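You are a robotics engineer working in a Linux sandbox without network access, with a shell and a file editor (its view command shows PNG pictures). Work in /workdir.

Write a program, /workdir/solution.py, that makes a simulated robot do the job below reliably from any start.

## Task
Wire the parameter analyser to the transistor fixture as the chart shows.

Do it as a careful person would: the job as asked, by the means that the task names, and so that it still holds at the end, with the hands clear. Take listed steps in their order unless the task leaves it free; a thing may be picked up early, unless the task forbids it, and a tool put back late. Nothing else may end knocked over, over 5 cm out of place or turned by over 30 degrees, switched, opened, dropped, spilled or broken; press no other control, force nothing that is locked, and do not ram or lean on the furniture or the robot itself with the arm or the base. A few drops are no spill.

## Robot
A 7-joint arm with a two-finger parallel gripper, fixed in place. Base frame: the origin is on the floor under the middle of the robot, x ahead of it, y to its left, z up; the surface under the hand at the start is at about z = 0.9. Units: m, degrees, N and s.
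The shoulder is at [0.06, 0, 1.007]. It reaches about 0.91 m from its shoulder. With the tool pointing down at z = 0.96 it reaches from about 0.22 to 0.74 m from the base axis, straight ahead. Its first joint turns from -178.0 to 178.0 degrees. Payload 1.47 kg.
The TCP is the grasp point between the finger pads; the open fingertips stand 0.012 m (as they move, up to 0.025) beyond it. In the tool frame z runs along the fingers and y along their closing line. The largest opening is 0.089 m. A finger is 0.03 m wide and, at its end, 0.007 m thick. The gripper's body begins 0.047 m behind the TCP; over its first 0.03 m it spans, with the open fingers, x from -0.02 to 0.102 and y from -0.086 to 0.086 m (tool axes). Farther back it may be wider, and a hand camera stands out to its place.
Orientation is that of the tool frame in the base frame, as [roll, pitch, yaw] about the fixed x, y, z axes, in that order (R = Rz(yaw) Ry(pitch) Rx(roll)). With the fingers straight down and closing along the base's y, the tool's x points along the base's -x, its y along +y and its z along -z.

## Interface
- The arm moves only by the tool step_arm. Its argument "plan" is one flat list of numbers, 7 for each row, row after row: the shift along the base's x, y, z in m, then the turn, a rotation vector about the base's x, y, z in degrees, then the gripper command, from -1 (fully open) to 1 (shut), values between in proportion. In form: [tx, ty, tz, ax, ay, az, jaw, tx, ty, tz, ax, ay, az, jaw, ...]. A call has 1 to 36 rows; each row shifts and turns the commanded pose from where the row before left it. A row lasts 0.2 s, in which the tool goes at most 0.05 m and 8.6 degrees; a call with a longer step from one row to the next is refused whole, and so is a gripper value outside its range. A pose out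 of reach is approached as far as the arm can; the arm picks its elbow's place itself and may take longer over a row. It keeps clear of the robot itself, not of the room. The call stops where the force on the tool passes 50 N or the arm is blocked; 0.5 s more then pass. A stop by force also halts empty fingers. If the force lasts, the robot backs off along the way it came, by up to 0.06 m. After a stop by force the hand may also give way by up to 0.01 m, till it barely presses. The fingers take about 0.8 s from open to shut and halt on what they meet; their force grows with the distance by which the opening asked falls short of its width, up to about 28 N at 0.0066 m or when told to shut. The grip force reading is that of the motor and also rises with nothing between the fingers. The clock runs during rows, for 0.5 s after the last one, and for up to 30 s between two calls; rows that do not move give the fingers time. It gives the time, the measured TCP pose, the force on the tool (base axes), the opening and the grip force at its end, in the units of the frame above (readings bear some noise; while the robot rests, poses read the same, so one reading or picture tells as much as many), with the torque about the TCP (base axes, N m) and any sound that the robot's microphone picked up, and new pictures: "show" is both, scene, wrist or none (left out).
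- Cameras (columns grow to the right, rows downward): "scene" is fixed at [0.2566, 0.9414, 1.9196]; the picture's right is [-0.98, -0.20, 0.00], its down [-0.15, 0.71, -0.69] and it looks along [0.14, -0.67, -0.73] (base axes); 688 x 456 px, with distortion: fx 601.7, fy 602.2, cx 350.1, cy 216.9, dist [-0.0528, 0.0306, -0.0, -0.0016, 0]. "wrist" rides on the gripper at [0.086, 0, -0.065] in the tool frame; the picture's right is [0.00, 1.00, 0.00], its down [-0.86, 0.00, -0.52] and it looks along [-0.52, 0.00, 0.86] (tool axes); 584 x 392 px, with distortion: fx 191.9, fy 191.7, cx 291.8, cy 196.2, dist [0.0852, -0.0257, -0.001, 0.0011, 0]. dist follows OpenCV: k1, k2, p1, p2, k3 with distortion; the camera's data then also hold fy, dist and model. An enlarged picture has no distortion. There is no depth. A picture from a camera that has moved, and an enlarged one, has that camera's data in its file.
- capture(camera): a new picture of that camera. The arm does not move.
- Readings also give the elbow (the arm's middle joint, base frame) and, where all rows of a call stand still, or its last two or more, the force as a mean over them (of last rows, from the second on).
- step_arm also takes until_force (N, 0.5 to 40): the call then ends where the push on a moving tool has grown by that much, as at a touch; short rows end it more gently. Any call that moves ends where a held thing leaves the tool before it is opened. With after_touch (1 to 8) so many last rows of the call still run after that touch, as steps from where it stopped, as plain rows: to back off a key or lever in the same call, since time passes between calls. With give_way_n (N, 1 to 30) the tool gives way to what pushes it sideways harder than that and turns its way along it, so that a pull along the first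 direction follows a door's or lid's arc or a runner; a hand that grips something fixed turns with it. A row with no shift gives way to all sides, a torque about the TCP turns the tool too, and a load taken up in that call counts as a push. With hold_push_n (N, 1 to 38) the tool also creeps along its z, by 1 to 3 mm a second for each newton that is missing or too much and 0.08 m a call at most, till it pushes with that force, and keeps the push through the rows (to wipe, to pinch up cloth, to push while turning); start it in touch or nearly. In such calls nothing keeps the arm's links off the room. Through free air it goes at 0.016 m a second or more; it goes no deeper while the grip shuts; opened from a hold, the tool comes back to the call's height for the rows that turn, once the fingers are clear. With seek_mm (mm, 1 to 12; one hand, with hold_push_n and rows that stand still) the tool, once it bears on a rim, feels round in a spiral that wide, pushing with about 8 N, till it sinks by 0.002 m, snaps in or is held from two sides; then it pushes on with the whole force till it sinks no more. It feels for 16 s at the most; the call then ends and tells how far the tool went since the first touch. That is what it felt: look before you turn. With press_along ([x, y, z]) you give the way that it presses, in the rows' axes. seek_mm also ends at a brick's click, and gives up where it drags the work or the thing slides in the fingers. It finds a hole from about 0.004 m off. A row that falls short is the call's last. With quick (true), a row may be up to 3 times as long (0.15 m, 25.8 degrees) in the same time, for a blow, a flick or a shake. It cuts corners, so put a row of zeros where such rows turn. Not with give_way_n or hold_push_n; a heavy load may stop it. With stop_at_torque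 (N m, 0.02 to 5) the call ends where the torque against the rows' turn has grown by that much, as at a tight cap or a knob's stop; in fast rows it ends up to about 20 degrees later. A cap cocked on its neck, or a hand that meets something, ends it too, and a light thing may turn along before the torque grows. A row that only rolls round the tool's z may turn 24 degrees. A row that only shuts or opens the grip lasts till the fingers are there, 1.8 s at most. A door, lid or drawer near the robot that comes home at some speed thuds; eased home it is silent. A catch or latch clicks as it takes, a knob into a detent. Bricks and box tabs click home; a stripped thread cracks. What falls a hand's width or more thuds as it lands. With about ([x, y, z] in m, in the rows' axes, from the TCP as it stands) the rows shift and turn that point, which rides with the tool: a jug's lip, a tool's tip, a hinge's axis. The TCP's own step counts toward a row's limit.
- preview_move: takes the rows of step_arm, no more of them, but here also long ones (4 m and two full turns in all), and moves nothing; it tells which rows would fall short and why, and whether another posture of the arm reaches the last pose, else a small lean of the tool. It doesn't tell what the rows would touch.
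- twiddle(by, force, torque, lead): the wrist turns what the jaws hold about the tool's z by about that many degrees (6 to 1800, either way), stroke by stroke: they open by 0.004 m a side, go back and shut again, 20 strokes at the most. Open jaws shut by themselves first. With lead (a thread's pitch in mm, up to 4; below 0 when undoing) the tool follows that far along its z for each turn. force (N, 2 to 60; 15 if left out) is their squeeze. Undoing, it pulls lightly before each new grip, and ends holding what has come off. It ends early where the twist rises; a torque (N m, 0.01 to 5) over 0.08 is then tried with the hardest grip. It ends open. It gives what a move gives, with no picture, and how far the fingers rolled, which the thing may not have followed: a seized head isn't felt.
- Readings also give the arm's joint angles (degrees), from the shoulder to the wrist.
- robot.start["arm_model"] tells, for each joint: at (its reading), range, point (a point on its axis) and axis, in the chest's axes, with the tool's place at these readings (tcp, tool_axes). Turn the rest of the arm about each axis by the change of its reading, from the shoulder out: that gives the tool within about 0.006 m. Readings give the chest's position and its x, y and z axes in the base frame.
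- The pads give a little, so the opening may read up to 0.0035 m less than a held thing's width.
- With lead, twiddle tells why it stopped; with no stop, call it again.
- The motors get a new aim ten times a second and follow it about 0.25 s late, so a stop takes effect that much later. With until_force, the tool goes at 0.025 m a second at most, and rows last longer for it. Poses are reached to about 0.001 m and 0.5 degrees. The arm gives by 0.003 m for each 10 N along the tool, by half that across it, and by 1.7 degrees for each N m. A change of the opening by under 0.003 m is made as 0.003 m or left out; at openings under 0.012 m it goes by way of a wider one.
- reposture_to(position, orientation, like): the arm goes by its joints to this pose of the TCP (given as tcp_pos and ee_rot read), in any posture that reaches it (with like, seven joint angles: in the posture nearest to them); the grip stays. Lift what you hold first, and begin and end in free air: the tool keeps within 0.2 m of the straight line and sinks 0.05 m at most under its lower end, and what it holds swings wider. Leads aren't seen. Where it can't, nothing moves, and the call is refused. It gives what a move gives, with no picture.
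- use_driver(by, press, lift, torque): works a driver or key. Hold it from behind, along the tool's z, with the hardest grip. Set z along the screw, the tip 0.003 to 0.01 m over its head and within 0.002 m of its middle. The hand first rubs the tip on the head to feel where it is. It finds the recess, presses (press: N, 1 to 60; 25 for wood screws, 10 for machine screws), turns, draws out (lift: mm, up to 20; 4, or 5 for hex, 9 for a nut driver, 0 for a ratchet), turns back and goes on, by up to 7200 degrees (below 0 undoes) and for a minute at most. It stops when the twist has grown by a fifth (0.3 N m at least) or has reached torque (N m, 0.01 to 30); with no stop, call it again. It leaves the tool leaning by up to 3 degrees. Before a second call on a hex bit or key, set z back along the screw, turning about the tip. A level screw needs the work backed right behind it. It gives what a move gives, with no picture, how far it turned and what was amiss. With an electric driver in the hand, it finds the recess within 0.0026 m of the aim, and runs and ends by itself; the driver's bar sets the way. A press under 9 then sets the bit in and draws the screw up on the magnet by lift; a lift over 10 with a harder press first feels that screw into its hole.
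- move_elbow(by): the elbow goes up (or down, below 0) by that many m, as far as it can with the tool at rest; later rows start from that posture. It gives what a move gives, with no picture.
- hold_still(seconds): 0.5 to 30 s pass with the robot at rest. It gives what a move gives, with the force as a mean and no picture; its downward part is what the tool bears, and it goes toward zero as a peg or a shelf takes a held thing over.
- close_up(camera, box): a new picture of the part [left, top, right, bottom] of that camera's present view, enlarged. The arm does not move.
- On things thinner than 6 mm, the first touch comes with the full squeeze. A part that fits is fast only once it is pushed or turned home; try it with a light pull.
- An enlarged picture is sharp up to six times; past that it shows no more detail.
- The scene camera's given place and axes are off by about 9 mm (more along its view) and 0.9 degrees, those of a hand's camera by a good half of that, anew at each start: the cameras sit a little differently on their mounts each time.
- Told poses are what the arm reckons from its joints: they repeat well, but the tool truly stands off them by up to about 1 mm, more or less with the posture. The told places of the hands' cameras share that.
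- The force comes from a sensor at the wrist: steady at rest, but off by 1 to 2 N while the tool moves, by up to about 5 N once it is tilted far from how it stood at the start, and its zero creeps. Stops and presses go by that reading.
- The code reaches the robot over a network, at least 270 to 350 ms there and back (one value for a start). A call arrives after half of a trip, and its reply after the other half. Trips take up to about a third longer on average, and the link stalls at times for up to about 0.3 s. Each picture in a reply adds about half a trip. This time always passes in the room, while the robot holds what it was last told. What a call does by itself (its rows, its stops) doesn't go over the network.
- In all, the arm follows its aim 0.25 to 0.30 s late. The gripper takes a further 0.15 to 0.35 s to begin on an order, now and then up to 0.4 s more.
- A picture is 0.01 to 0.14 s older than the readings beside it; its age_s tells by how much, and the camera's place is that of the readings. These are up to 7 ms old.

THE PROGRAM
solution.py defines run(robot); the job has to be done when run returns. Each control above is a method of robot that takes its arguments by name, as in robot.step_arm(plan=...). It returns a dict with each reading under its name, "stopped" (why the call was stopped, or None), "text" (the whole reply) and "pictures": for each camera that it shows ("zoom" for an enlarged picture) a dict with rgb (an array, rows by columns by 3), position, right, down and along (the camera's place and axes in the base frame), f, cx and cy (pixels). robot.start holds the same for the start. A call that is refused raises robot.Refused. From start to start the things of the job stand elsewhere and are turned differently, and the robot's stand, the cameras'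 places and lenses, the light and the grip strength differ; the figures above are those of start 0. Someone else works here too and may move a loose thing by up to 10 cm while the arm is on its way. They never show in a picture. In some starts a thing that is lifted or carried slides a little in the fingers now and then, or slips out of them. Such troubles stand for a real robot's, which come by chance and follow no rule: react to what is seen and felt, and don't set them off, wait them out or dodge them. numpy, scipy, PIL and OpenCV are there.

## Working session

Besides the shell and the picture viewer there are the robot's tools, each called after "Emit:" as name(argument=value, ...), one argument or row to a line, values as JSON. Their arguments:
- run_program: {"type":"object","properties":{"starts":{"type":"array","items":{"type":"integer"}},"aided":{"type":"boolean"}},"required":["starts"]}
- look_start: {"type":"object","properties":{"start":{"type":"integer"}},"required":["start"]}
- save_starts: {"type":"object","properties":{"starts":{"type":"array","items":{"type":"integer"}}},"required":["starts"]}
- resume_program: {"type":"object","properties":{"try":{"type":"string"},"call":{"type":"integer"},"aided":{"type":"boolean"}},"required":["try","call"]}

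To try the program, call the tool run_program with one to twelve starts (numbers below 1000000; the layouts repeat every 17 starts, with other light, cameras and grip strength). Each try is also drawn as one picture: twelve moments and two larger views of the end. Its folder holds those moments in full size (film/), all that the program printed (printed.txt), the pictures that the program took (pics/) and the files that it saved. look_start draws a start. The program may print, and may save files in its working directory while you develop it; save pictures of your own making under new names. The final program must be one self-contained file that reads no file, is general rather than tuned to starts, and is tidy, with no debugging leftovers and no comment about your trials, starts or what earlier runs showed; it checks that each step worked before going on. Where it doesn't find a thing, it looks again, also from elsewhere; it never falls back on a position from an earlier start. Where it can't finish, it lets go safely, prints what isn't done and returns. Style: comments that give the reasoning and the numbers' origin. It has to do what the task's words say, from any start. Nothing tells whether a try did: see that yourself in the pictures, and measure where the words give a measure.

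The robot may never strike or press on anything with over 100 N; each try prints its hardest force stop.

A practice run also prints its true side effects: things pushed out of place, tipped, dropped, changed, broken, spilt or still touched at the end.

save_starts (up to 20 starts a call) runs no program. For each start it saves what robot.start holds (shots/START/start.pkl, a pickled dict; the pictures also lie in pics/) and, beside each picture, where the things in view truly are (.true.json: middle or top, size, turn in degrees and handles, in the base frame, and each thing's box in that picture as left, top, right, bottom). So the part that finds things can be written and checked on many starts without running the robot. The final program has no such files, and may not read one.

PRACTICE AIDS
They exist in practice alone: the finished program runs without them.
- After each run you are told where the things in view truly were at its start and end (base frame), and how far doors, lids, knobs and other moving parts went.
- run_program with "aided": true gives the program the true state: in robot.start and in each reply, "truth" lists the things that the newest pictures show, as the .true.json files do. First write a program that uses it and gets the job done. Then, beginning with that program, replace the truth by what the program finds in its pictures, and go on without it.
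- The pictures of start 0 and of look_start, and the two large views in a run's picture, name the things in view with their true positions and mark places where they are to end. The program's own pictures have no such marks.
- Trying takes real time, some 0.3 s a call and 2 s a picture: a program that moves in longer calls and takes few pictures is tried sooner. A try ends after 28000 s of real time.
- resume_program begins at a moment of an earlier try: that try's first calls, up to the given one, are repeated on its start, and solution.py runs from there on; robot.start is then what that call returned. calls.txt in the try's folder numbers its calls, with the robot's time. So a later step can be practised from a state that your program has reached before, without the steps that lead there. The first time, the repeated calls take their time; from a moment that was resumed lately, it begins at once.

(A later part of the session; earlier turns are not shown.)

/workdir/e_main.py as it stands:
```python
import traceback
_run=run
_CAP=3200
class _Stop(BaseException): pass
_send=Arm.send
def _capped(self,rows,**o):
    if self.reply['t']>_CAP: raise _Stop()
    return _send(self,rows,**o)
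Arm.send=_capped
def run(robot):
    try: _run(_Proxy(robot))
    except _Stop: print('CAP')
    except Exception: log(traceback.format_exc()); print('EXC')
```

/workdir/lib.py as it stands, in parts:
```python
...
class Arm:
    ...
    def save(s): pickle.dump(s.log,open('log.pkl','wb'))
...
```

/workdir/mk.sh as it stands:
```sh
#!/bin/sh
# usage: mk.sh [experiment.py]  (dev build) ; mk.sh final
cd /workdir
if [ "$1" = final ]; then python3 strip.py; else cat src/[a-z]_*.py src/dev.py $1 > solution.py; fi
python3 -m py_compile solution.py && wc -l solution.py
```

View /workdir/runs/057_start163/film.png

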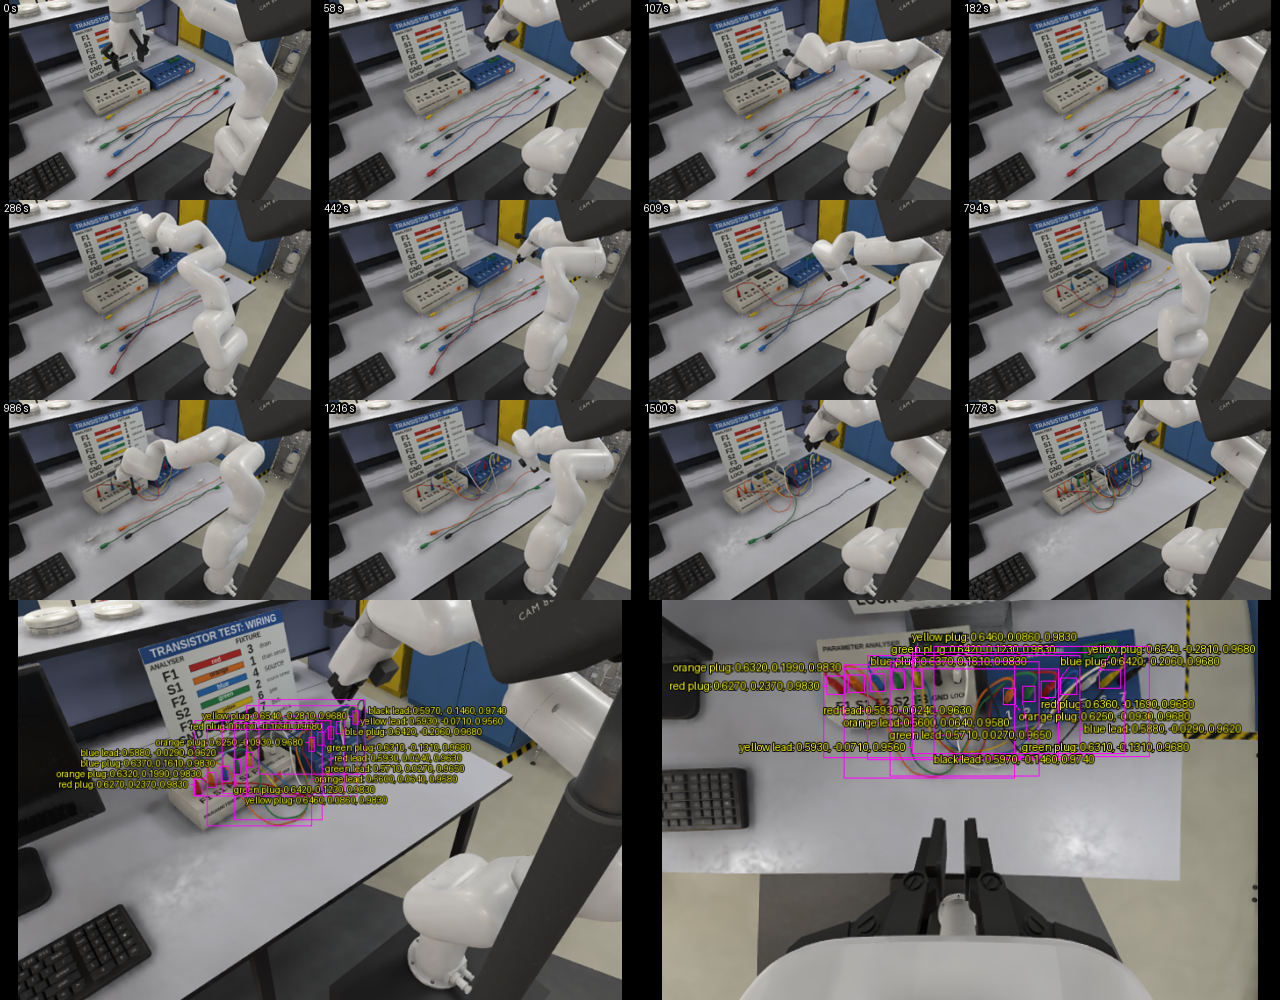

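```bash
cd /workdir; awk '{ $1="";$2="";$3=""; print }' runs/057_start163/calls.txt | sort | uniq -c; cat > m4.py <<'E'
import sys,glob,re
from PIL import Image,ImageDraw
run=int(sys.argv[1]); starts=sys.argv[2].split(',')
W,H=500,336
im=Image.new('RGB',(W*4,H*((len(starts)+1)//2)))
for k,s in enumerate(starts):
    z=sorted(glob.glob(f'runs/{run:03d}_start{s}/pics/*_zoom.png'),key=lambda f:int(re.search(r'(\d+)_zoom',f).group(1)))
    for j,f in enumerate((z[-4],z[-1])):
        p=Image.open(f).convert('RGB').resize((W,H)); ImageDraw.Draw(p).text((4,4),s,fill='yellow')
        im.paste(p,(W*(2*(k%2)+j),H*(k//2)))
im.save(sys.argv[3])
E
python3 m4.py 57 155,156,157,158,159,160 v/end57a.png; python3 m4.py 57 161,162,163,164,165,166 v/end57b.png
```

```text
    102    capture
    112    close_up
     72    reposture_to
    651    step_arm
```

View /workdir/v/end57a.png

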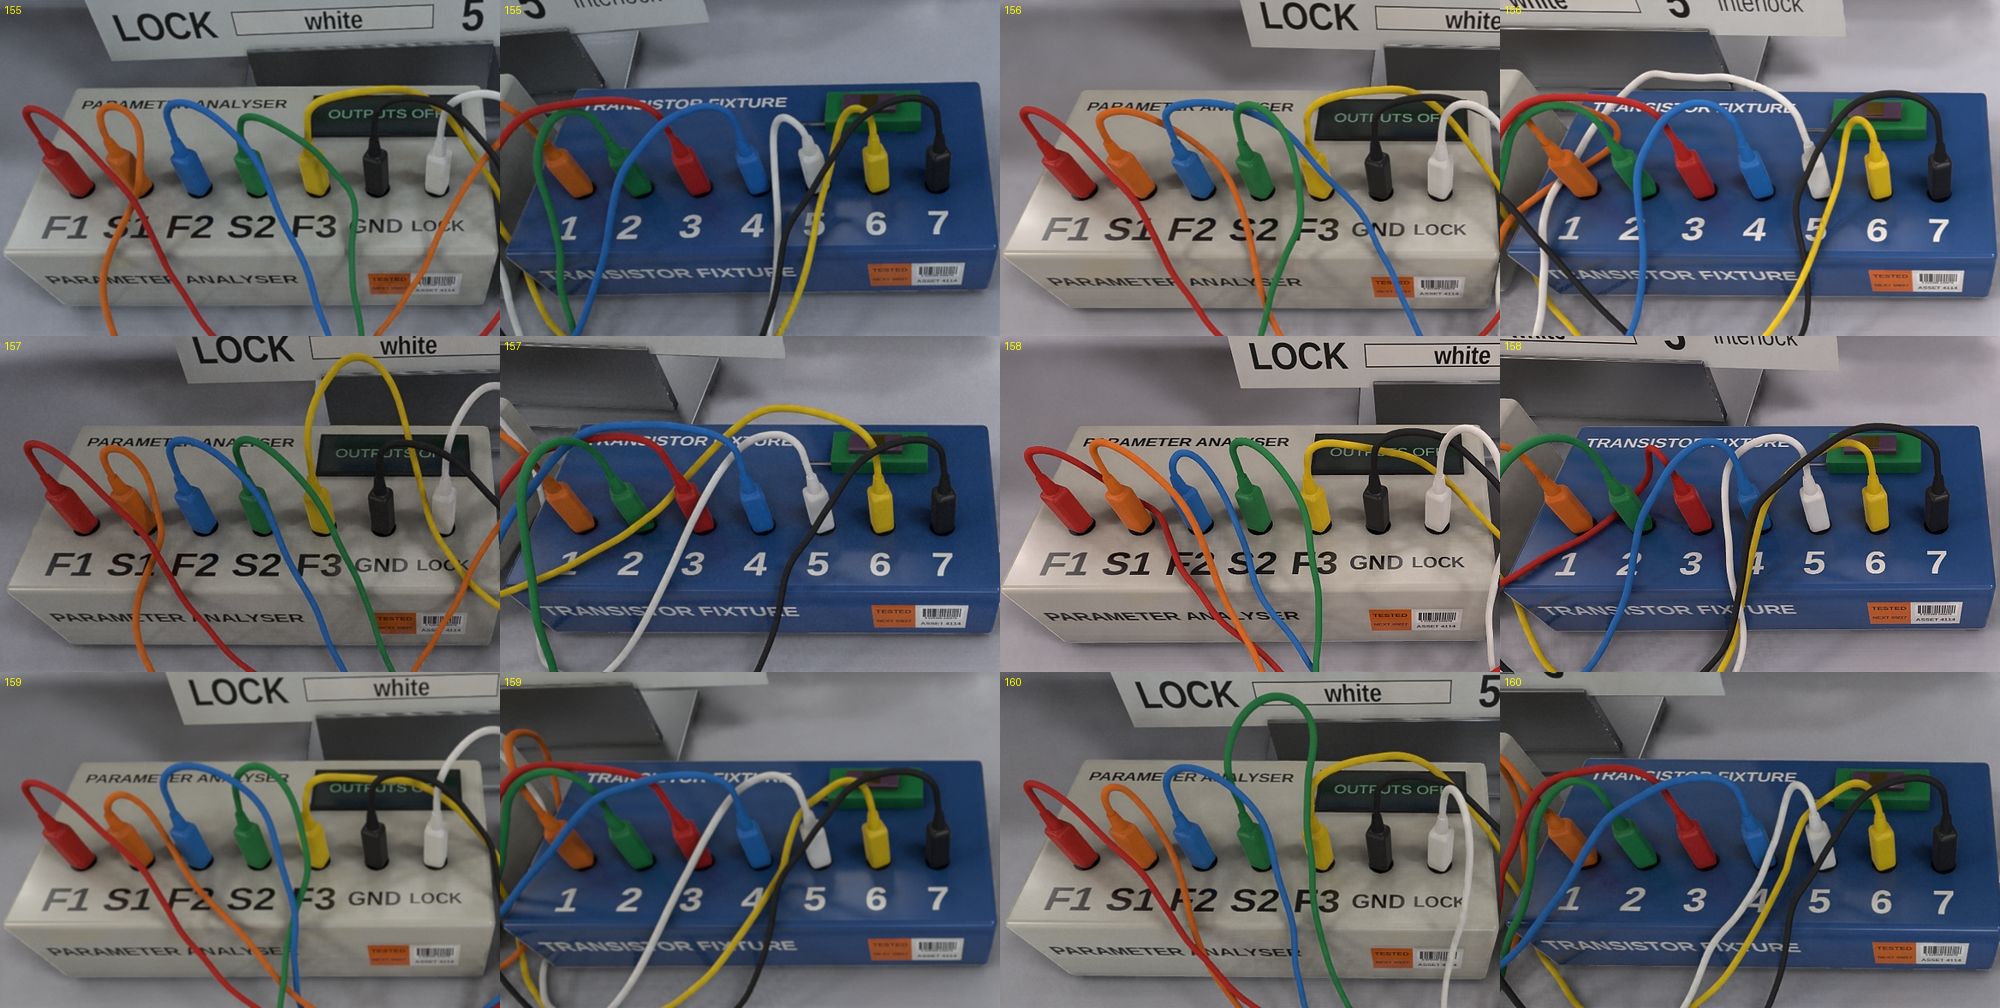

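View /workdir/v/end57b.png

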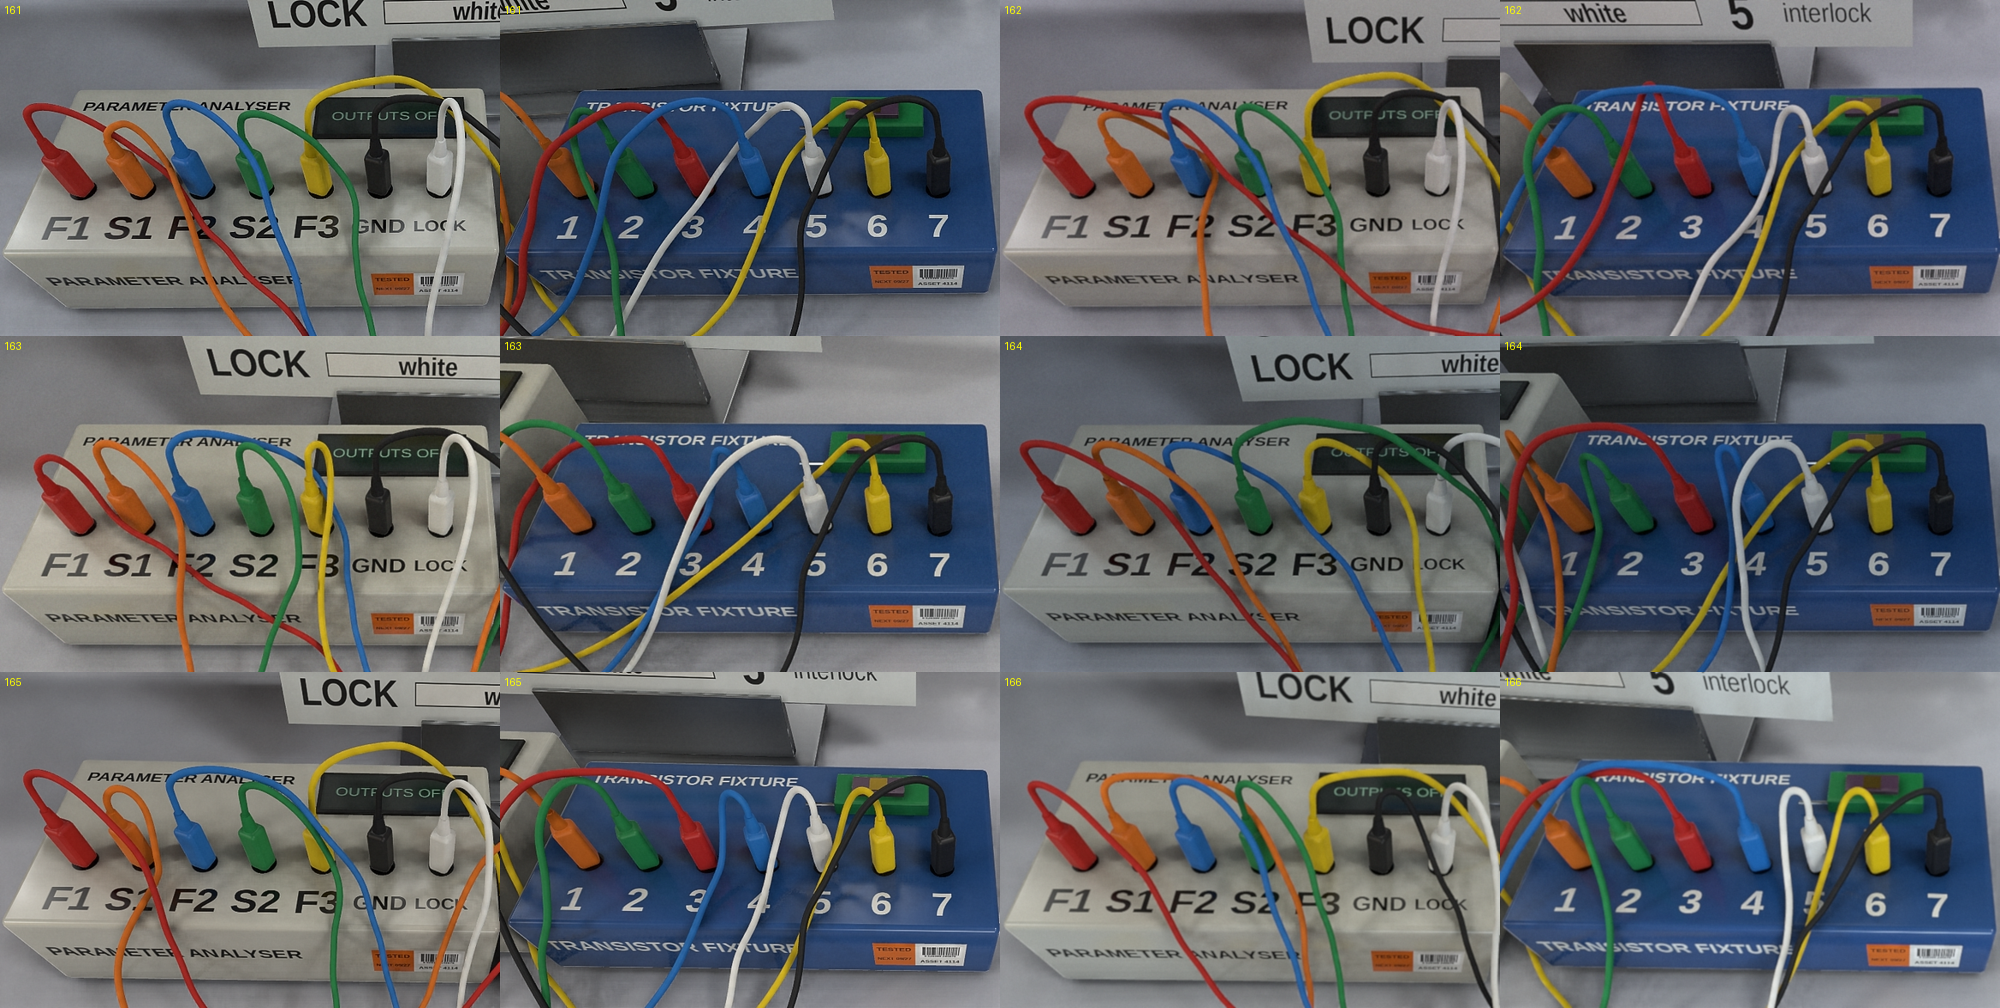

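```bash
cd /workdir; ./mk.sh e_main.py
```

```text
2023 solution.py
```

Emit:
run_program(
  starts=[163,180,197,214,181,198,167,184,169,170,187,168],
)

```text
start 163: the program ran to its end; ended at 1649 s after 898 calls; force stops 0; side effects: none; picture: runs/058_start163/film.png
truly, at the start (base frame, m): red lead middle [0.317, 0.044, 0.903]; red plug middle [0.28, 0.374, 0.906], turned 6.0 degrees; red plug middle [0.351, -0.286, 0.906], turned -176.0 degrees; orange lead middle [0.435, -0.097, 0.902]; orange plug middle [0.441, 0.234, 0.906], turned -1.0 degrees; orange plug middle [0.425, -0.429, 0.906], turned 179.0 degrees; blue lead middle [0.331, -0.005, 0.902]; blue plug middle [0.342, 0.315, 0.906], turned 4.0 degrees; blue plug middle [0.307, -0.322, 0.906], turned -172.0 degrees; green lead middle [0.408, 0.008, 0.903]; green plug middle [0.406, 0.339, 0.906], turned 2.0 degrees; green plug middle [0.373, -0.322, 0.907], turned 168.0 degrees; yellow lead middle [0.597, -0.082, 0.902]; yellow plug middle [0.541, 0.245, 0.906], turned 10.0 degrees; yellow plug middle [0.656, -0.409, 0.907], turned -170.0 degrees; black lead middle [0.384, -0.097, 0.902]
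truly, at the end (base frame, m): red lead middle [0.562, 0.02, 0.95]; red plug middle [0.627, 0.237, 0.983], turned 74.0 degrees; red plug middle [0.623, -0.159, 0.968], turned 130.0 degrees; orange lead middle [0.551, 0.074, 0.959]; orange plug middle [0.631, 0.199, 0.983], turned 72.0 degrees; orange plug middle [0.608, -0.085, 0.968], turned 126.0 degrees; blue lead middle [0.583, -0.032, 0.965]; blue plug middle [0.635, 0.162, 0.983], turned 73.0 degrees; blue plug middle [0.63, -0.197, 0.968], turned 131.0 degrees; green lead middle [0.566, 0.033, 0.964]; green plug middle [0.639, 0.124, 0.983], turned 74.0 degrees; green plug middle [0.616, -0.122, 0.968], turned 120.0 degrees; yellow lead middle [0.577, -0.072, 0.956]; yellow plug middle [0.643, 0.086, 0.983], turned 68.0 degrees; yellow plug middle [0.645, -0.271, 0.968], turned 123.0 degrees; black lead middle [0.592, -0.151, 0.98]
All seven leads are wired as the chart shows.

start 180: the program ran to its end; ended at 2404 s after 1219 calls; force stops 1, the hardest at 50 N; side effects: none; picture: runs/058_start180/film.png
truly, at the start (base frame, m): red lead middle [0.317, 0.044, 0.903]; red plug middle [0.28, 0.374, 0.906], turned 6.0 degrees; red plug middle [0.351, -0.286, 0.906], turned -176.0 degrees; orange lead middle [0.435, -0.097, 0.902]; orange plug middle [0.441, 0.234, 0.906], turned -1.0 degrees; orange plug middle [0.425, -0.429, 0.906], turned 179.0 degrees; blue lead middle [0.331, -0.005, 0.902]; blue plug middle [0.342, 0.315, 0.906], turned 4.0 degrees; blue plug middle [0.307, -0.322, 0.906], turned -172.0 degrees; green lead middle [0.408, 0.008, 0.903]; green plug middle [0.406, 0.339, 0.906], turned 2.0 degrees; green plug middle [0.373, -0.322, 0.907], turned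 168.0 degrees; yellow lead middle [0.597, -0.082, 0.902]; yellow plug middle [0.541, 0.245, 0.906], turned 10.0 degrees; yellow plug middle [0.656, -0.409, 0.907], turned -170.0 degrees; black lead middle [0.384, -0.097, 0.902]
truly, at the end (base frame, m): red lead middle [0.551, 0.052, 0.953]; red plug middle [0.626, 0.237, 0.983], turned 62.0 degrees; red plug middle [0.618, -0.16, 0.968], turned 133.0 degrees; orange lead middle [0.552, 0.072, 0.964]; orange plug middle [0.629, 0.199, 0.983], turned 71.0 degrees; orange plug middle [0.599, -0.086, 0.968], turned 131.0 degrees; blue lead middle [0.567, -0.04, 0.956]; blue plug middle [0.631, 0.161, 0.983], turned 67.0 degrees; blue plug middle [0.627, -0.197, 0.968], turned 140.0 degrees; green lead middle [0.566, 0.036, 0.974]; green plug middle [0.634, 0.123, 0.983], turned 72.0 degrees; green plug middle [0.608, -0.123, 0.968], turned 125.0 degrees; yellow lead middle [0.605, -0.047, 0.982]; yellow plug middle [0.637, 0.085, 0.986], turned 163.0 degrees; yellow plug middle [0.646, -0.27, 0.968], turned -143.0 degrees; black lead middle [0.59, -0.149, 0.984]
All seven leads are wired as the chart shows.

start 197: the program ran to its end; ended at 1734 s after 985 calls; force stops 1, the hardest at 50 N; side effects: none; picture: runs/058_start197/film.png
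truly, at the start (base frame, m): red lead middle [0.317, 0.044, 0.903]; red plug middle [0.28, 0.374, 0.906], turned 6.0 degrees; red plug middle [0.351, -0.286, 0.906], turned -176.0 degrees; orange lead middle [0.435, -0.097, 0.902]; orange plug middle [0.441, 0.234, 0.906], turned -1.0 degrees; orange plug middle [0.425, -0.429, 0.906], turned 179.0 degrees; blue lead middle [0.331, -0.005, 0.902]; blue plug middle [0.342, 0.315, 0.906], turned 4.0 degrees; blue plug middle [0.307, -0.322, 0.906], turned -172.0 degrees; green lead middle [0.408, 0.008, 0.903]; green plug middle [0.406, 0.339, 0.906], turned 2.0 degrees; green plug middle [0.373, -0.322, 0.907], turned 168.0 degrees; yellow lead middle [0.597, -0.082, 0.902]; yellow plug middle [0.541, 0.245, 0.906], turned 10.0 degrees; yellow plug middle [0.656, -0.409, 0.907], turned -170.0 degrees; black lead middle [0.384, -0.097, 0.902]
truly, at the end (base frame, m): red lead middle [0.587, 0.035, 0.964]; red plug middle [0.628, 0.235, 0.983], turned 76.0 degrees; red plug middle [0.62, -0.158, 0.968], turned 130.0 degrees; orange lead middle [0.57, 0.08, 0.966]; orange plug middle [0.634, 0.197, 0.983], turned 75.0 degrees; orange plug middle [0.602, -0.085, 0.968], turned 128.0 degrees; blue lead middle [0.589, -0.037, 0.959]; blue plug middle [0.639, 0.16, 0.983], turned 78.0 degrees; blue plug middle [0.629, -0.195, 0.968], turned 136.0 degrees; green lead middle [0.557, 0.028, 0.963]; green plug middle [0.645, 0.122, 0.983], turned 77.0 degrees; green plug middle [0.611, -0.122, 0.968], turned 126.0 degrees; yellow lead middle [0.593, -0.075, 0.954]; yellow plug middle [0.65, 0.085, 0.986], turned 78.0 degrees; yellow plug middle [0.648, -0.269, 0.968], turned 118.0 degrees; black lead middle [0.595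, -0.141, 0.987]
All seven leads are wired as the chart shows.

start 214: the program ran to its end; ended at 1710 s after 953 calls; force stops 1, the hardest at 50 N; side effects: none; picture: runs/058_start214/film.png
truly, at the start (base frame, m): red lead middle [0.317, 0.044, 0.903]; red plug middle [0.28, 0.374, 0.906], turned 6.0 degrees; red plug middle [0.351, -0.286, 0.906], turned -176.0 degrees; orange lead middle [0.435, -0.097, 0.902]; orange plug middle [0.441, 0.234, 0.906], turned -1.0 degrees; orange plug middle [0.425, -0.429, 0.906], turned 179.0 degrees; blue lead middle [0.331, -0.005, 0.902]; blue plug middle [0.342, 0.315, 0.906], turned 4.0 degrees; blue plug middle [0.307, -0.322, 0.906], turned -172.0 degrees; green lead middle [0.408, 0.008, 0.903]; green plug middle [0.406, 0.339, 0.906], turned 2.0 degrees; green plug middle [0.373, -0.322, 0.907], turned 168.0 degrees; yellow lead middle [0.597, -0.082, 0.902]; yellow plug middle [0.541, 0.245, 0.906], turned 10.0 degrees; yellow plug middle [0.656, -0.409, 0.907], turned -170.0 degrees; black lead middle [0.384, -0.097, 0.902]
truly, at the end (base frame, m): red lead middle [0.609, 0.019, 0.98]; red plug middle [0.628, 0.236, 0.983], turned 80.0 degrees; red plug middle [0.62, -0.161, 0.968], turned 130.0 degrees; orange lead middle [0.556, 0.069, 0.959]; orange plug middle [0.633, 0.198, 0.983], turned 74.0 degrees; orange plug middle [0.604, -0.086, 0.968], turned 126.0 degrees; blue lead middle [0.58, -0.031, 0.961]; blue plug middle [0.638, 0.16, 0.983], turned 72.0 degrees; blue plug middle [0.628, -0.198, 0.968], turned 130.0 degrees; green lead middle [0.567, 0.039, 0.962]; green plug middle [0.643, 0.123, 0.983], turned 77.0 degrees; green plug middle [0.612, -0.124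, 0.968], turned 123.0 degrees; yellow lead middle [0.592, -0.083, 0.966]; yellow plug middle [0.649, 0.085, 0.983], turned 72.0 degrees; yellow plug middle [0.644, -0.272, 0.968], turned 126.0 degrees; black lead middle [0.586, -0.138, 0.982]
All seven leads are wired as the chart shows.

start 181: the program ran to its end; ended at 1690 s after 955 calls; force stops 1, the hardest at 50 N; side effects: none; picture: runs/058_start181/film.png
truly, at the start (base frame, m): red lead middle [0.374, 0.103, 0.902]; red plug middle [0.386, 0.435, 0.906], turned -2.0 degrees; red plug middle [0.363, -0.229, 0.906], turned 178.0 degrees; orange lead middle [0.499, -0.031, 0.902]; orange plug middle [0.494, 0.298, 0.906], turned -7.0 degrees; orange plug middle [0.503, -0.363, 0.906], turned -179.0 degrees; blue lead middle [0.332, 0.026, 0.902]; blue plug middle [0.329, 0.358, 0.906], turned 0.0 degrees; blue plug middle [0.332, -0.306, 0.906], turned -180.0 degrees; green lead middle [0.489, 0.059, 0.904]; green plug middle [0.477, 0.387, 0.906], turned 0.0 degrees; green plug middle [0.477, -0.269, 0.906], turned 180.0 degrees; yellow lead middle [0.631, -0.056, 0.902]; yellow plug middle [0.597, 0.274, 0.906], turned 6.0 degrees; yellow plug middle [0.668, -0.386, 0.906], turned -174.0 degrees; black lead middle [0.481, 0.111, 0.904]
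truly, at the end (base frame, m): red lead middle [0.619, 0.084, 0.971]; red plug middle [0.675, 0.293, 0.983], turned 71.0 degrees; red plug middle [0.672, -0.107, 0.968], turned 120.0 degrees; orange lead middle [0.605, 0.075, 0.956]; orange plug middle [0.676, 0.255, 0.983], turned 69.0 degrees; orange plug middle [0.658, -0.033, 0.968], turned 121.0 degrees; blue lead middle [0.624, 0.013, 0.961]; blue plug middle [0.677, 0.217, 0.983], turned 62.0 degrees; blue plug middle [0.678, -0.145, 0.968], turned 132.0 degrees; green lead middle [0.633, 0.025, 0.97]; green plug middle [0.677, 0.179, 0.983], turned 67.0 degrees; green plug middle [0.665, -0.07, 0.968], turned 121.0 degrees; yellow lead middle [0.626, -0.035, 0.962]; yellow plug middle [0.678, 0.141, 0.983], turned 67.0 degrees; yellow plug middle [0.692, -0.219, 0.968], turned 123.0 degrees; black lead middle [0.621, -0.084, 0.969]
All seven leads are wired as the chart shows.

start 198: the program ran to its end; ended at 1542 s after 848 calls; force stops 0; side effects: none; picture: runs/058_start198/film.png
truly, at the start (base frame, m): red lead middle [0.374, 0.103, 0.902]; red plug middle [0.386, 0.435, 0.906], turned -2.0 degrees; red plug middle [0.363, -0.229, 0.906], turned 178.0 degrees; orange lead middle [0.499, -0.031, 0.902]; orange plug middle [0.494, 0.298, 0.906], turned -7.0 degrees; orange plug middle [0.503, -0.363, 0.906], turned -179.0 degrees; blue lead middle [0.332, 0.026, 0.902]; blue plug middle [0.329, 0.358, 0.906], turned 0.0 degrees; blue plug middle [0.332, -0.306, 0.906], turned -180.0 degrees; green lead middle [0.489, 0.059, 0.904]; green plug middle [0.477, 0.387, 0.906], turned 0.0 degrees; green plug middle [0.477, -0.269, 0.906], turned 180.0 degrees; yellow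 lead middle [0.631, -0.056, 0.902]; yellow plug middle [0.597, 0.274, 0.906], turned 6.0 degrees; yellow plug middle [0.668, -0.386, 0.906], turned -174.0 degrees; black lead middle [0.481, 0.111, 0.904]
truly, at the end (base frame, m): red lead middle [0.631, 0.083, 0.974]; red plug middle [0.676, 0.29, 0.983], turned 74.0 degrees; red plug middle [0.675, -0.106, 0.968], turned 115.0 degrees; orange lead middle [0.616, 0.074, 0.957]; orange plug middle [0.679, 0.252, 0.983], turned 73.0 degrees; orange plug middle [0.668, -0.03, 0.968], turned 115.0 degrees; blue lead middle [0.63, 0.014, 0.963]; blue plug middle [0.683, 0.214, 0.983], turned 69.0 degrees; blue plug middle [0.679, -0.143, 0.968], turned 130.0 degrees; green lead middle [0.643, 0.027, 0.97]; green plug middle [0.686, 0.176, 0.983], turned 71.0 degrees; green plug middle [0.672, -0.068, 0.968], turned 116.0 degrees; yellow lead middle [0.635, -0.036, 0.959]; yellow plug middle [0.689, 0.138, 0.983], turned 67.0 degrees; yellow plug middle [0.686, -0.219, 0.968], turned 114.0 degrees; black lead middle [0.624, -0.08, 0.969]
All seven leads are wired as the chart shows.

start 167: the program ran to its end; ended at 1701 s after 956 calls; force stops 1, the hardest at 50 N; side effects: none; picture: runs/058_start167/film.png
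truly, at the start (base frame, m): red lead middle [0.38, 0.039, 0.902]; red plug middle [0.384, 0.371, 0.906], turned -1.0 degrees; red plug middle [0.376, -0.293, 0.906], turned 179.0 degrees; orange lead middle [0.501, -0.05, 0.902]; orange plug middle [0.517, 0.281, 0.906], turned -4.0 degrees; orange plug middle [0.483, -0.382, 0.906], turned 177.0 degrees; blue lead middle [0.347, -0.003, 0.902]; blue plug middle [0.346, 0.329, 0.906], turned 0.0 degrees; blue plug middle [0.344, -0.335, 0.906], turned 180.0 degrees; green lead middle [0.487, 0.116, 0.902]; green plug middle [0.521, 0.447, 0.906], turned -4.0 degrees; green plug middle [0.453, -0.214, 0.906], turned 174.0 degrees; yellow lead middle [0.65, -0.013, 0.902]; yellow plug middle [0.596, 0.314, 0.906], turned 10.0 degrees; yellow plug middle [0.706, -0.34, 0.908], turned -171.0 degrees; black lead middle [0.464, 0.044, 0.902]
truly, at the end (base frame, m): red lead middle [0.617, 0.106, 0.957]; red plug middle [0.678, 0.284, 0.983], turned 75.0 degrees; red plug middle [0.669, -0.108, 0.968], turned 125.0 degrees; orange lead middle [0.629, 0.121, 0.967]; orange plug middle [0.684, 0.247, 0.983], turned 77.0 degrees; orange plug middle [0.652, -0.034, 0.968], turned 124.0 degrees; blue lead middle [0.633, 0.011, 0.96]; blue plug middle [0.689, 0.209, 0.983], turned 74.0 degrees; blue plug middle [0.678, -0.145, 0.969], turned 136.0 degrees; green lead middle [0.623, 0.022, 0.961]; green plug middle [0.695, 0.171, 0.983], turned 76.0 degrees; green plug middle [0.661, -0.071, 0.968], turned 125.0 degrees; yellow lead middle [0.634, -0.055, 0.955]; yellow plug middle [0.7, 0.134, 0.983], turned 73.0 degrees; yellow plug middle [0.695, -0.219, 0.968], turned 124.0 degrees; black lead middle [0.629, -0.081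, 0.975]
All seven leads are wired as the chart shows.

start 184: the program ran to its end; ended at 1530 s after 880 calls; force stops 0; side effects: none; picture: runs/058_start184/film.png
truly, at the start (base frame, m): red lead middle [0.38, 0.038, 0.902]; red plug middle [0.385, 0.371, 0.906], turned -1.0 degrees; red plug middle [0.376, -0.293, 0.906], turned 179.0 degrees; orange lead middle [0.501, -0.05, 0.902]; orange plug middle [0.517, 0.281, 0.906], turned -4.0 degrees; orange plug middle [0.483, -0.382, 0.906], turned 177.0 degrees; blue lead middle [0.347, -0.003, 0.902]; blue plug middle [0.346, 0.329, 0.906], turned 0.0 degrees; blue plug middle [0.344, -0.335, 0.906], turned 180.0 degrees; green lead middle [0.487, 0.116, 0.902]; green plug middle [0.521, 0.446, 0.906], turned -4.0 degrees; green plug middle [0.453, -0.214, 0.906], turned 174.0 degrees; yellow lead middle [0.65, -0.013, 0.902]; yellow plug middle [0.596, 0.314, 0.906], turned 10.0 degrees; black lead middle [0.464, 0.043, 0.902]; black plug middle [0.506, 0.373, 0.906], turned -6.0 degrees
truly, at the end (base frame, m): red lead middle [0.626, 0.105, 0.97]; red plug middle [0.676, 0.289, 0.983], turned 75.0 degrees; red plug middle [0.668, -0.108, 0.968], turned 125.0 degrees; orange lead middle [0.624, 0.043, 0.969]; orange plug middle [0.679, 0.251, 0.983], turned -109.0 degrees; orange plug middle [0.648, -0.035, 0.968], turned 120.0 degrees; blue lead middle [0.628, 0.012, 0.96]; blue plug middle [0.683, 0.213, 0.983], turned 72.0 degrees; blue plug middle [0.678, -0.145, 0.968], turned 137.0 degrees; green lead middle [0.617, 0.029, 0.961]; green plug middle [0.686, 0.175, 0.983], turned 71.0 degrees; green plug middle [0.658, -0.071, 0.968], turned 127.0 degrees;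 yellow lead middle [0.643, -0.051, 0.96]; yellow plug middle [0.69, 0.138, 0.983], turned 73.0 degrees; yellow plug middle [0.699, -0.218, 0.968], turned 127.0 degrees; black lead middle [0.639, -0.073, 0.973]
All seven leads are wired as the chart shows.

start 169: the program ran to its end; ended at 1502 s after 830 calls; force stops 0; side effects: none; picture: runs/058_start169/film.png
truly, at the start (base frame, m): red lead middle [0.388, 0.073, 0.902]; red plug middle [0.389, 0.405, 0.906], turned 0.0 degrees; red plug middle [0.388, -0.259, 0.906], turned 180.0 degrees; orange lead middle [0.535, 0.1, 0.902]; orange plug middle [0.582, 0.429, 0.906], turned -8.0 degrees; orange plug middle [0.486, -0.228, 0.906], turned 173.0 degrees; blue lead middle [0.358, -0.051, 0.902]; blue plug middle [0.337, 0.28, 0.906], turned 3.0 degrees; blue plug middle [0.376, -0.383, 0.906], turned -177.0 degrees; green lead middle [0.489, 0.02, 0.902]; green plug middle [0.505, 0.352, 0.906], turned -3.0 degrees; green plug middle [0.475, -0.312, 0.906], turned 179.0 degrees; yellow lead middle [0.584, -0.002, 0.902]; yellow plug middle [0.585, 0.329, 0.906], turned -1.0 degrees; yellow plug middle [0.585, -0.333, 0.906], turned -180.0 degrees; black lead middle [0.44, 0.023, 0.902]
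truly, at the end (base frame, m): red lead middle [0.618, 0.105, 0.974]; red plug middle [0.675, 0.294, 0.983], turned 70.0 degrees; red plug middle [0.679, -0.109, 0.968], turned 114.0 degrees; orange lead middle [0.608, 0.137, 0.963]; orange plug middle [0.675, 0.256, 0.983], turned 66.0 degrees; orange plug middle [0.674, -0.033, 0.968], turned 120.0 degrees; blue lead middle [0.648, -0.003, 0.975]; blue plug middle [0.675, 0.218, 0.983], turned 67.0 degrees; blue plug middle [0.682, -0.147, 0.968], turned 129.0 degrees; green lead middle [0.587, 0.035, 0.962]; green plug middle [0.675, 0.18, 0.983], turned 157.0 degrees; green plug middle [0.676, -0.071, 0.968], turned 118.0 degrees; yellow lead middle [0.626, -0.051, 0.962]; yellow plug middle [0.675, 0.142, 0.983], turned 68.0 degrees; yellow plug middle [0.687, -0.223, 0.968], turned 120.0 degrees; black lead middle [0.612, -0.083, 0.971]
All seven leads are wired as the chart shows.

start 170: the program ran to its end; ended at 1769 s after 941 calls; force stops 0; side effects: none; picture: runs/058_start170/film.png
truly, at the start (base frame, m): red lead middle [0.335, -0.083, 0.902]; red plug middle [0.328, 0.249, 0.906], turned 1.0 degrees; red plug middle [0.341, -0.415, 0.906], turned -179.0 degrees; orange lead middle [0.477, -0.117, 0.902]; orange plug middle [0.453, 0.214, 0.906], turned 4.0 degrees; orange plug middle [0.498, -0.448, 0.906], turned -176.0 degrees; blue lead middle [0.288, -0.068, 0.902]; blue plug middle [0.29, 0.265, 0.906], turned -1.0 degrees; blue plug middle [0.283, -0.399, 0.906], turned 179.0 degrees; green lead middle [0.396, 0.073, 0.903]; green plug middle [0.355, 0.392, 0.906], turned -11.0 degrees; green plug middle [0.422, -0.252, 0.906], turned -174.0 degrees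; yellow lead middle [0.56, 0.053, 0.903]; yellow plug middle [0.582, 0.384, 0.906], turned -3.0 degrees; yellow plug middle [0.546, -0.276, 0.906], turned -178.0 degrees; black lead middle [0.384, -0.002, 0.902]
truly, at the end (base frame, m): red lead middle [0.593, 0.052, 0.982]; red plug middle [0.658, 0.251, 0.983], turned 62.0 degrees; red plug middle [0.642, -0.172, 0.968], turned 107.0 degrees; orange lead middle [0.607, 0.019, 0.972]; orange plug middle [0.653, 0.213, 0.983], turned -32.0 degrees; orange plug middle [0.646, -0.097, 0.97], turned 108.0 degrees; blue lead middle [0.606, -0.021, 0.972]; blue plug middle [0.648, 0.176, 0.983], turned 52.0 degrees; blue plug middle [0.64, -0.21, 0.968], turned 126.0 degrees; green lead middle [0.567, -0.021, 0.961]; green plug middle [0.643, 0.138, 0.983], turned 58.0 degrees; green plug middle [0.644, -0.134, 0.968], turned 109.0 degrees; yellow lead middle [0.58, -0.067, 0.954]; yellow plug middle [0.638, 0.1, 0.983], turned 56.0 degrees; yellow plug middle [0.635, -0.286, 0.968], turned -66.0 degrees; black lead middle [0.577, -0.134, 0.967]
All seven leads are wired as the chart shows.

start 187: the program ran to its end; ended at 1838 s after 1053 calls; force stops 1, the hardest at 50 N; side effects: none; picture: runs/058_start187/film.png
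truly, at the start (base frame, m): red lead middle [0.335, -0.083, 0.902]; red plug middle [0.328, 0.249, 0.906], turned 1.0 degrees; red plug middle [0.341, -0.415, 0.906], turned -179.0 degrees; orange lead middle [0.477, -0.117, 0.902]; orange plug middle [0.453, 0.214, 0.906], turned 4.0 degrees; orange plug middle [0.498, -0.448, 0.906], turned -176.0 degrees; blue lead middle [0.288, -0.068, 0.902]; blue plug middle [0.29, 0.265, 0.906], turned -1.0 degrees; blue plug middle [0.283, -0.399, 0.906], turned 179.0 degrees; green lead middle [0.396, 0.073, 0.903]; green plug middle [0.355, 0.392, 0.906], turned -11.0 degrees; green plug middle [0.422, -0.252, 0.906], turned -174.0 degrees; yellow lead middle [0.56, 0.053, 0.903]; yellow plug middle [0.582, 0.384, 0.906], turned -3.0 degrees; yellow plug middle [0.546, -0.276, 0.906], turned -178.0 degrees; black lead middle [0.384, -0.002, 0.902]
truly, at the end (base frame, m): red lead middle [0.596, 0.051, 0.976]; red plug middle [0.661, 0.251, 0.983], turned 61.0 degrees; red plug middle [0.64, -0.172, 0.968], turned 110.0 degrees; orange lead middle [0.619, 0.027, 0.973]; orange plug middle [0.655, 0.214, 0.983], turned -34.0 degrees; orange plug middle [0.64, -0.096, 0.968], turned 111.0 degrees; blue lead middle [0.612, -0.033, 0.964]; blue plug middle [0.65, 0.176, 0.983], turned 53.0 degrees; blue plug middle [0.641, -0.21, 0.968], turned 132.0 degrees; green lead middle [0.587, -0.01, 0.974]; green plug middle [0.643, 0.139, 0.985], turned 63.0 degrees; green plug middle [0.64, -0.134, 0.968], turned 112.0 degrees; yellow lead middle [0.607, -0.09, 0.969]; yellow plug middle [0.638, 0.101, 0.983], turned 52.0 degrees; yellow plug middle [0.641, -0.286, 0.968], turned 118.0 degrees; black lead middle [0.584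, -0.128, 0.966]
All seven leads are wired as the chart shows.

start 168: the program ran to its end; ended at 3201 s after 1579 calls; force stops 0; side effects: iv white lead b is still touched; iv black lead is still touched; iv white lead is still touched; picture: runs/058_start168/film.png
truly, at the start (base frame, m): red lead middle [0.379, -0.091, 0.902]; red plug middle [0.384, 0.241, 0.906], turned -1.0 degrees; red plug middle [0.374, -0.423, 0.906], turned 179.0 degrees; orange lead middle [0.501, -0.15, 0.902]; orange plug middle [0.517, 0.181, 0.906], turned -4.0 degrees; orange plug middle [0.472, -0.48, 0.906], turned 174.0 degrees; blue lead middle [0.442, -0.002, 0.902]; blue plug middle [0.415, 0.328, 0.906], turned 8.0 degrees; blue plug middle [0.399, -0.325, 0.907], turned 157.0 degrees; green lead middle [0.497, -0.072, 0.903]; green plug middle [0.491, 0.26, 0.906], turned 0.0 degrees; green plug middle [0.5, -0.402, 0.906], turned 168.0 degrees; yellow lead middle [0.587, -0.105, 0.902]; yellow plug middle [0.593, 0.227, 0.906], turned -1.0 degrees; yellow plug middle [0.584, -0.437, 0.906], turned 179.0 degrees; black lead middle [0.412, -0.123, 0.902]
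truly, at the end (base frame, m): red lead middle [0.609, 0.005, 0.968]; red plug middle [0.675, 0.194, 0.983], turned 64.0 degrees; red plug middle [0.664, -0.208, 0.968], turned 112.0 degrees; orange lead middle [0.635, -0.032, 0.966]; orange plug middle [0.675, 0.156, 0.983], turned -20.0 degrees; orange plug middle [0.669, -0.132, 0.968], turned 100.0 degrees; blue lead middle [0.605, -0.072, 0.962]; blue plug middle [0.675, 0.118, 0.987], turned 59.0 degrees; blue plug middle [0.662, -0.246, 0.968], turned 113.0 degrees; green lead middle [0.591, -0.051, 0.951]; green plug middle [0.675, 0.08, 0.983], turned 57.0 degrees; green plug middle [0.667, -0.17, 0.968], turned 113.0 degrees; yellow lead middle [0.636, -0.144, 0.964]; yellow plug middle [0.675, 0.042, 0.983], turned 60.0 degrees; yellow plug middle [0.657, -0.322, 0.968], turned 117.0 degrees; black lead middle [0.605, -0.184, 0.966]
CAP
```

```bash
cd /workdir; ./mk.sh final
```

```text
1938 solution.py
```

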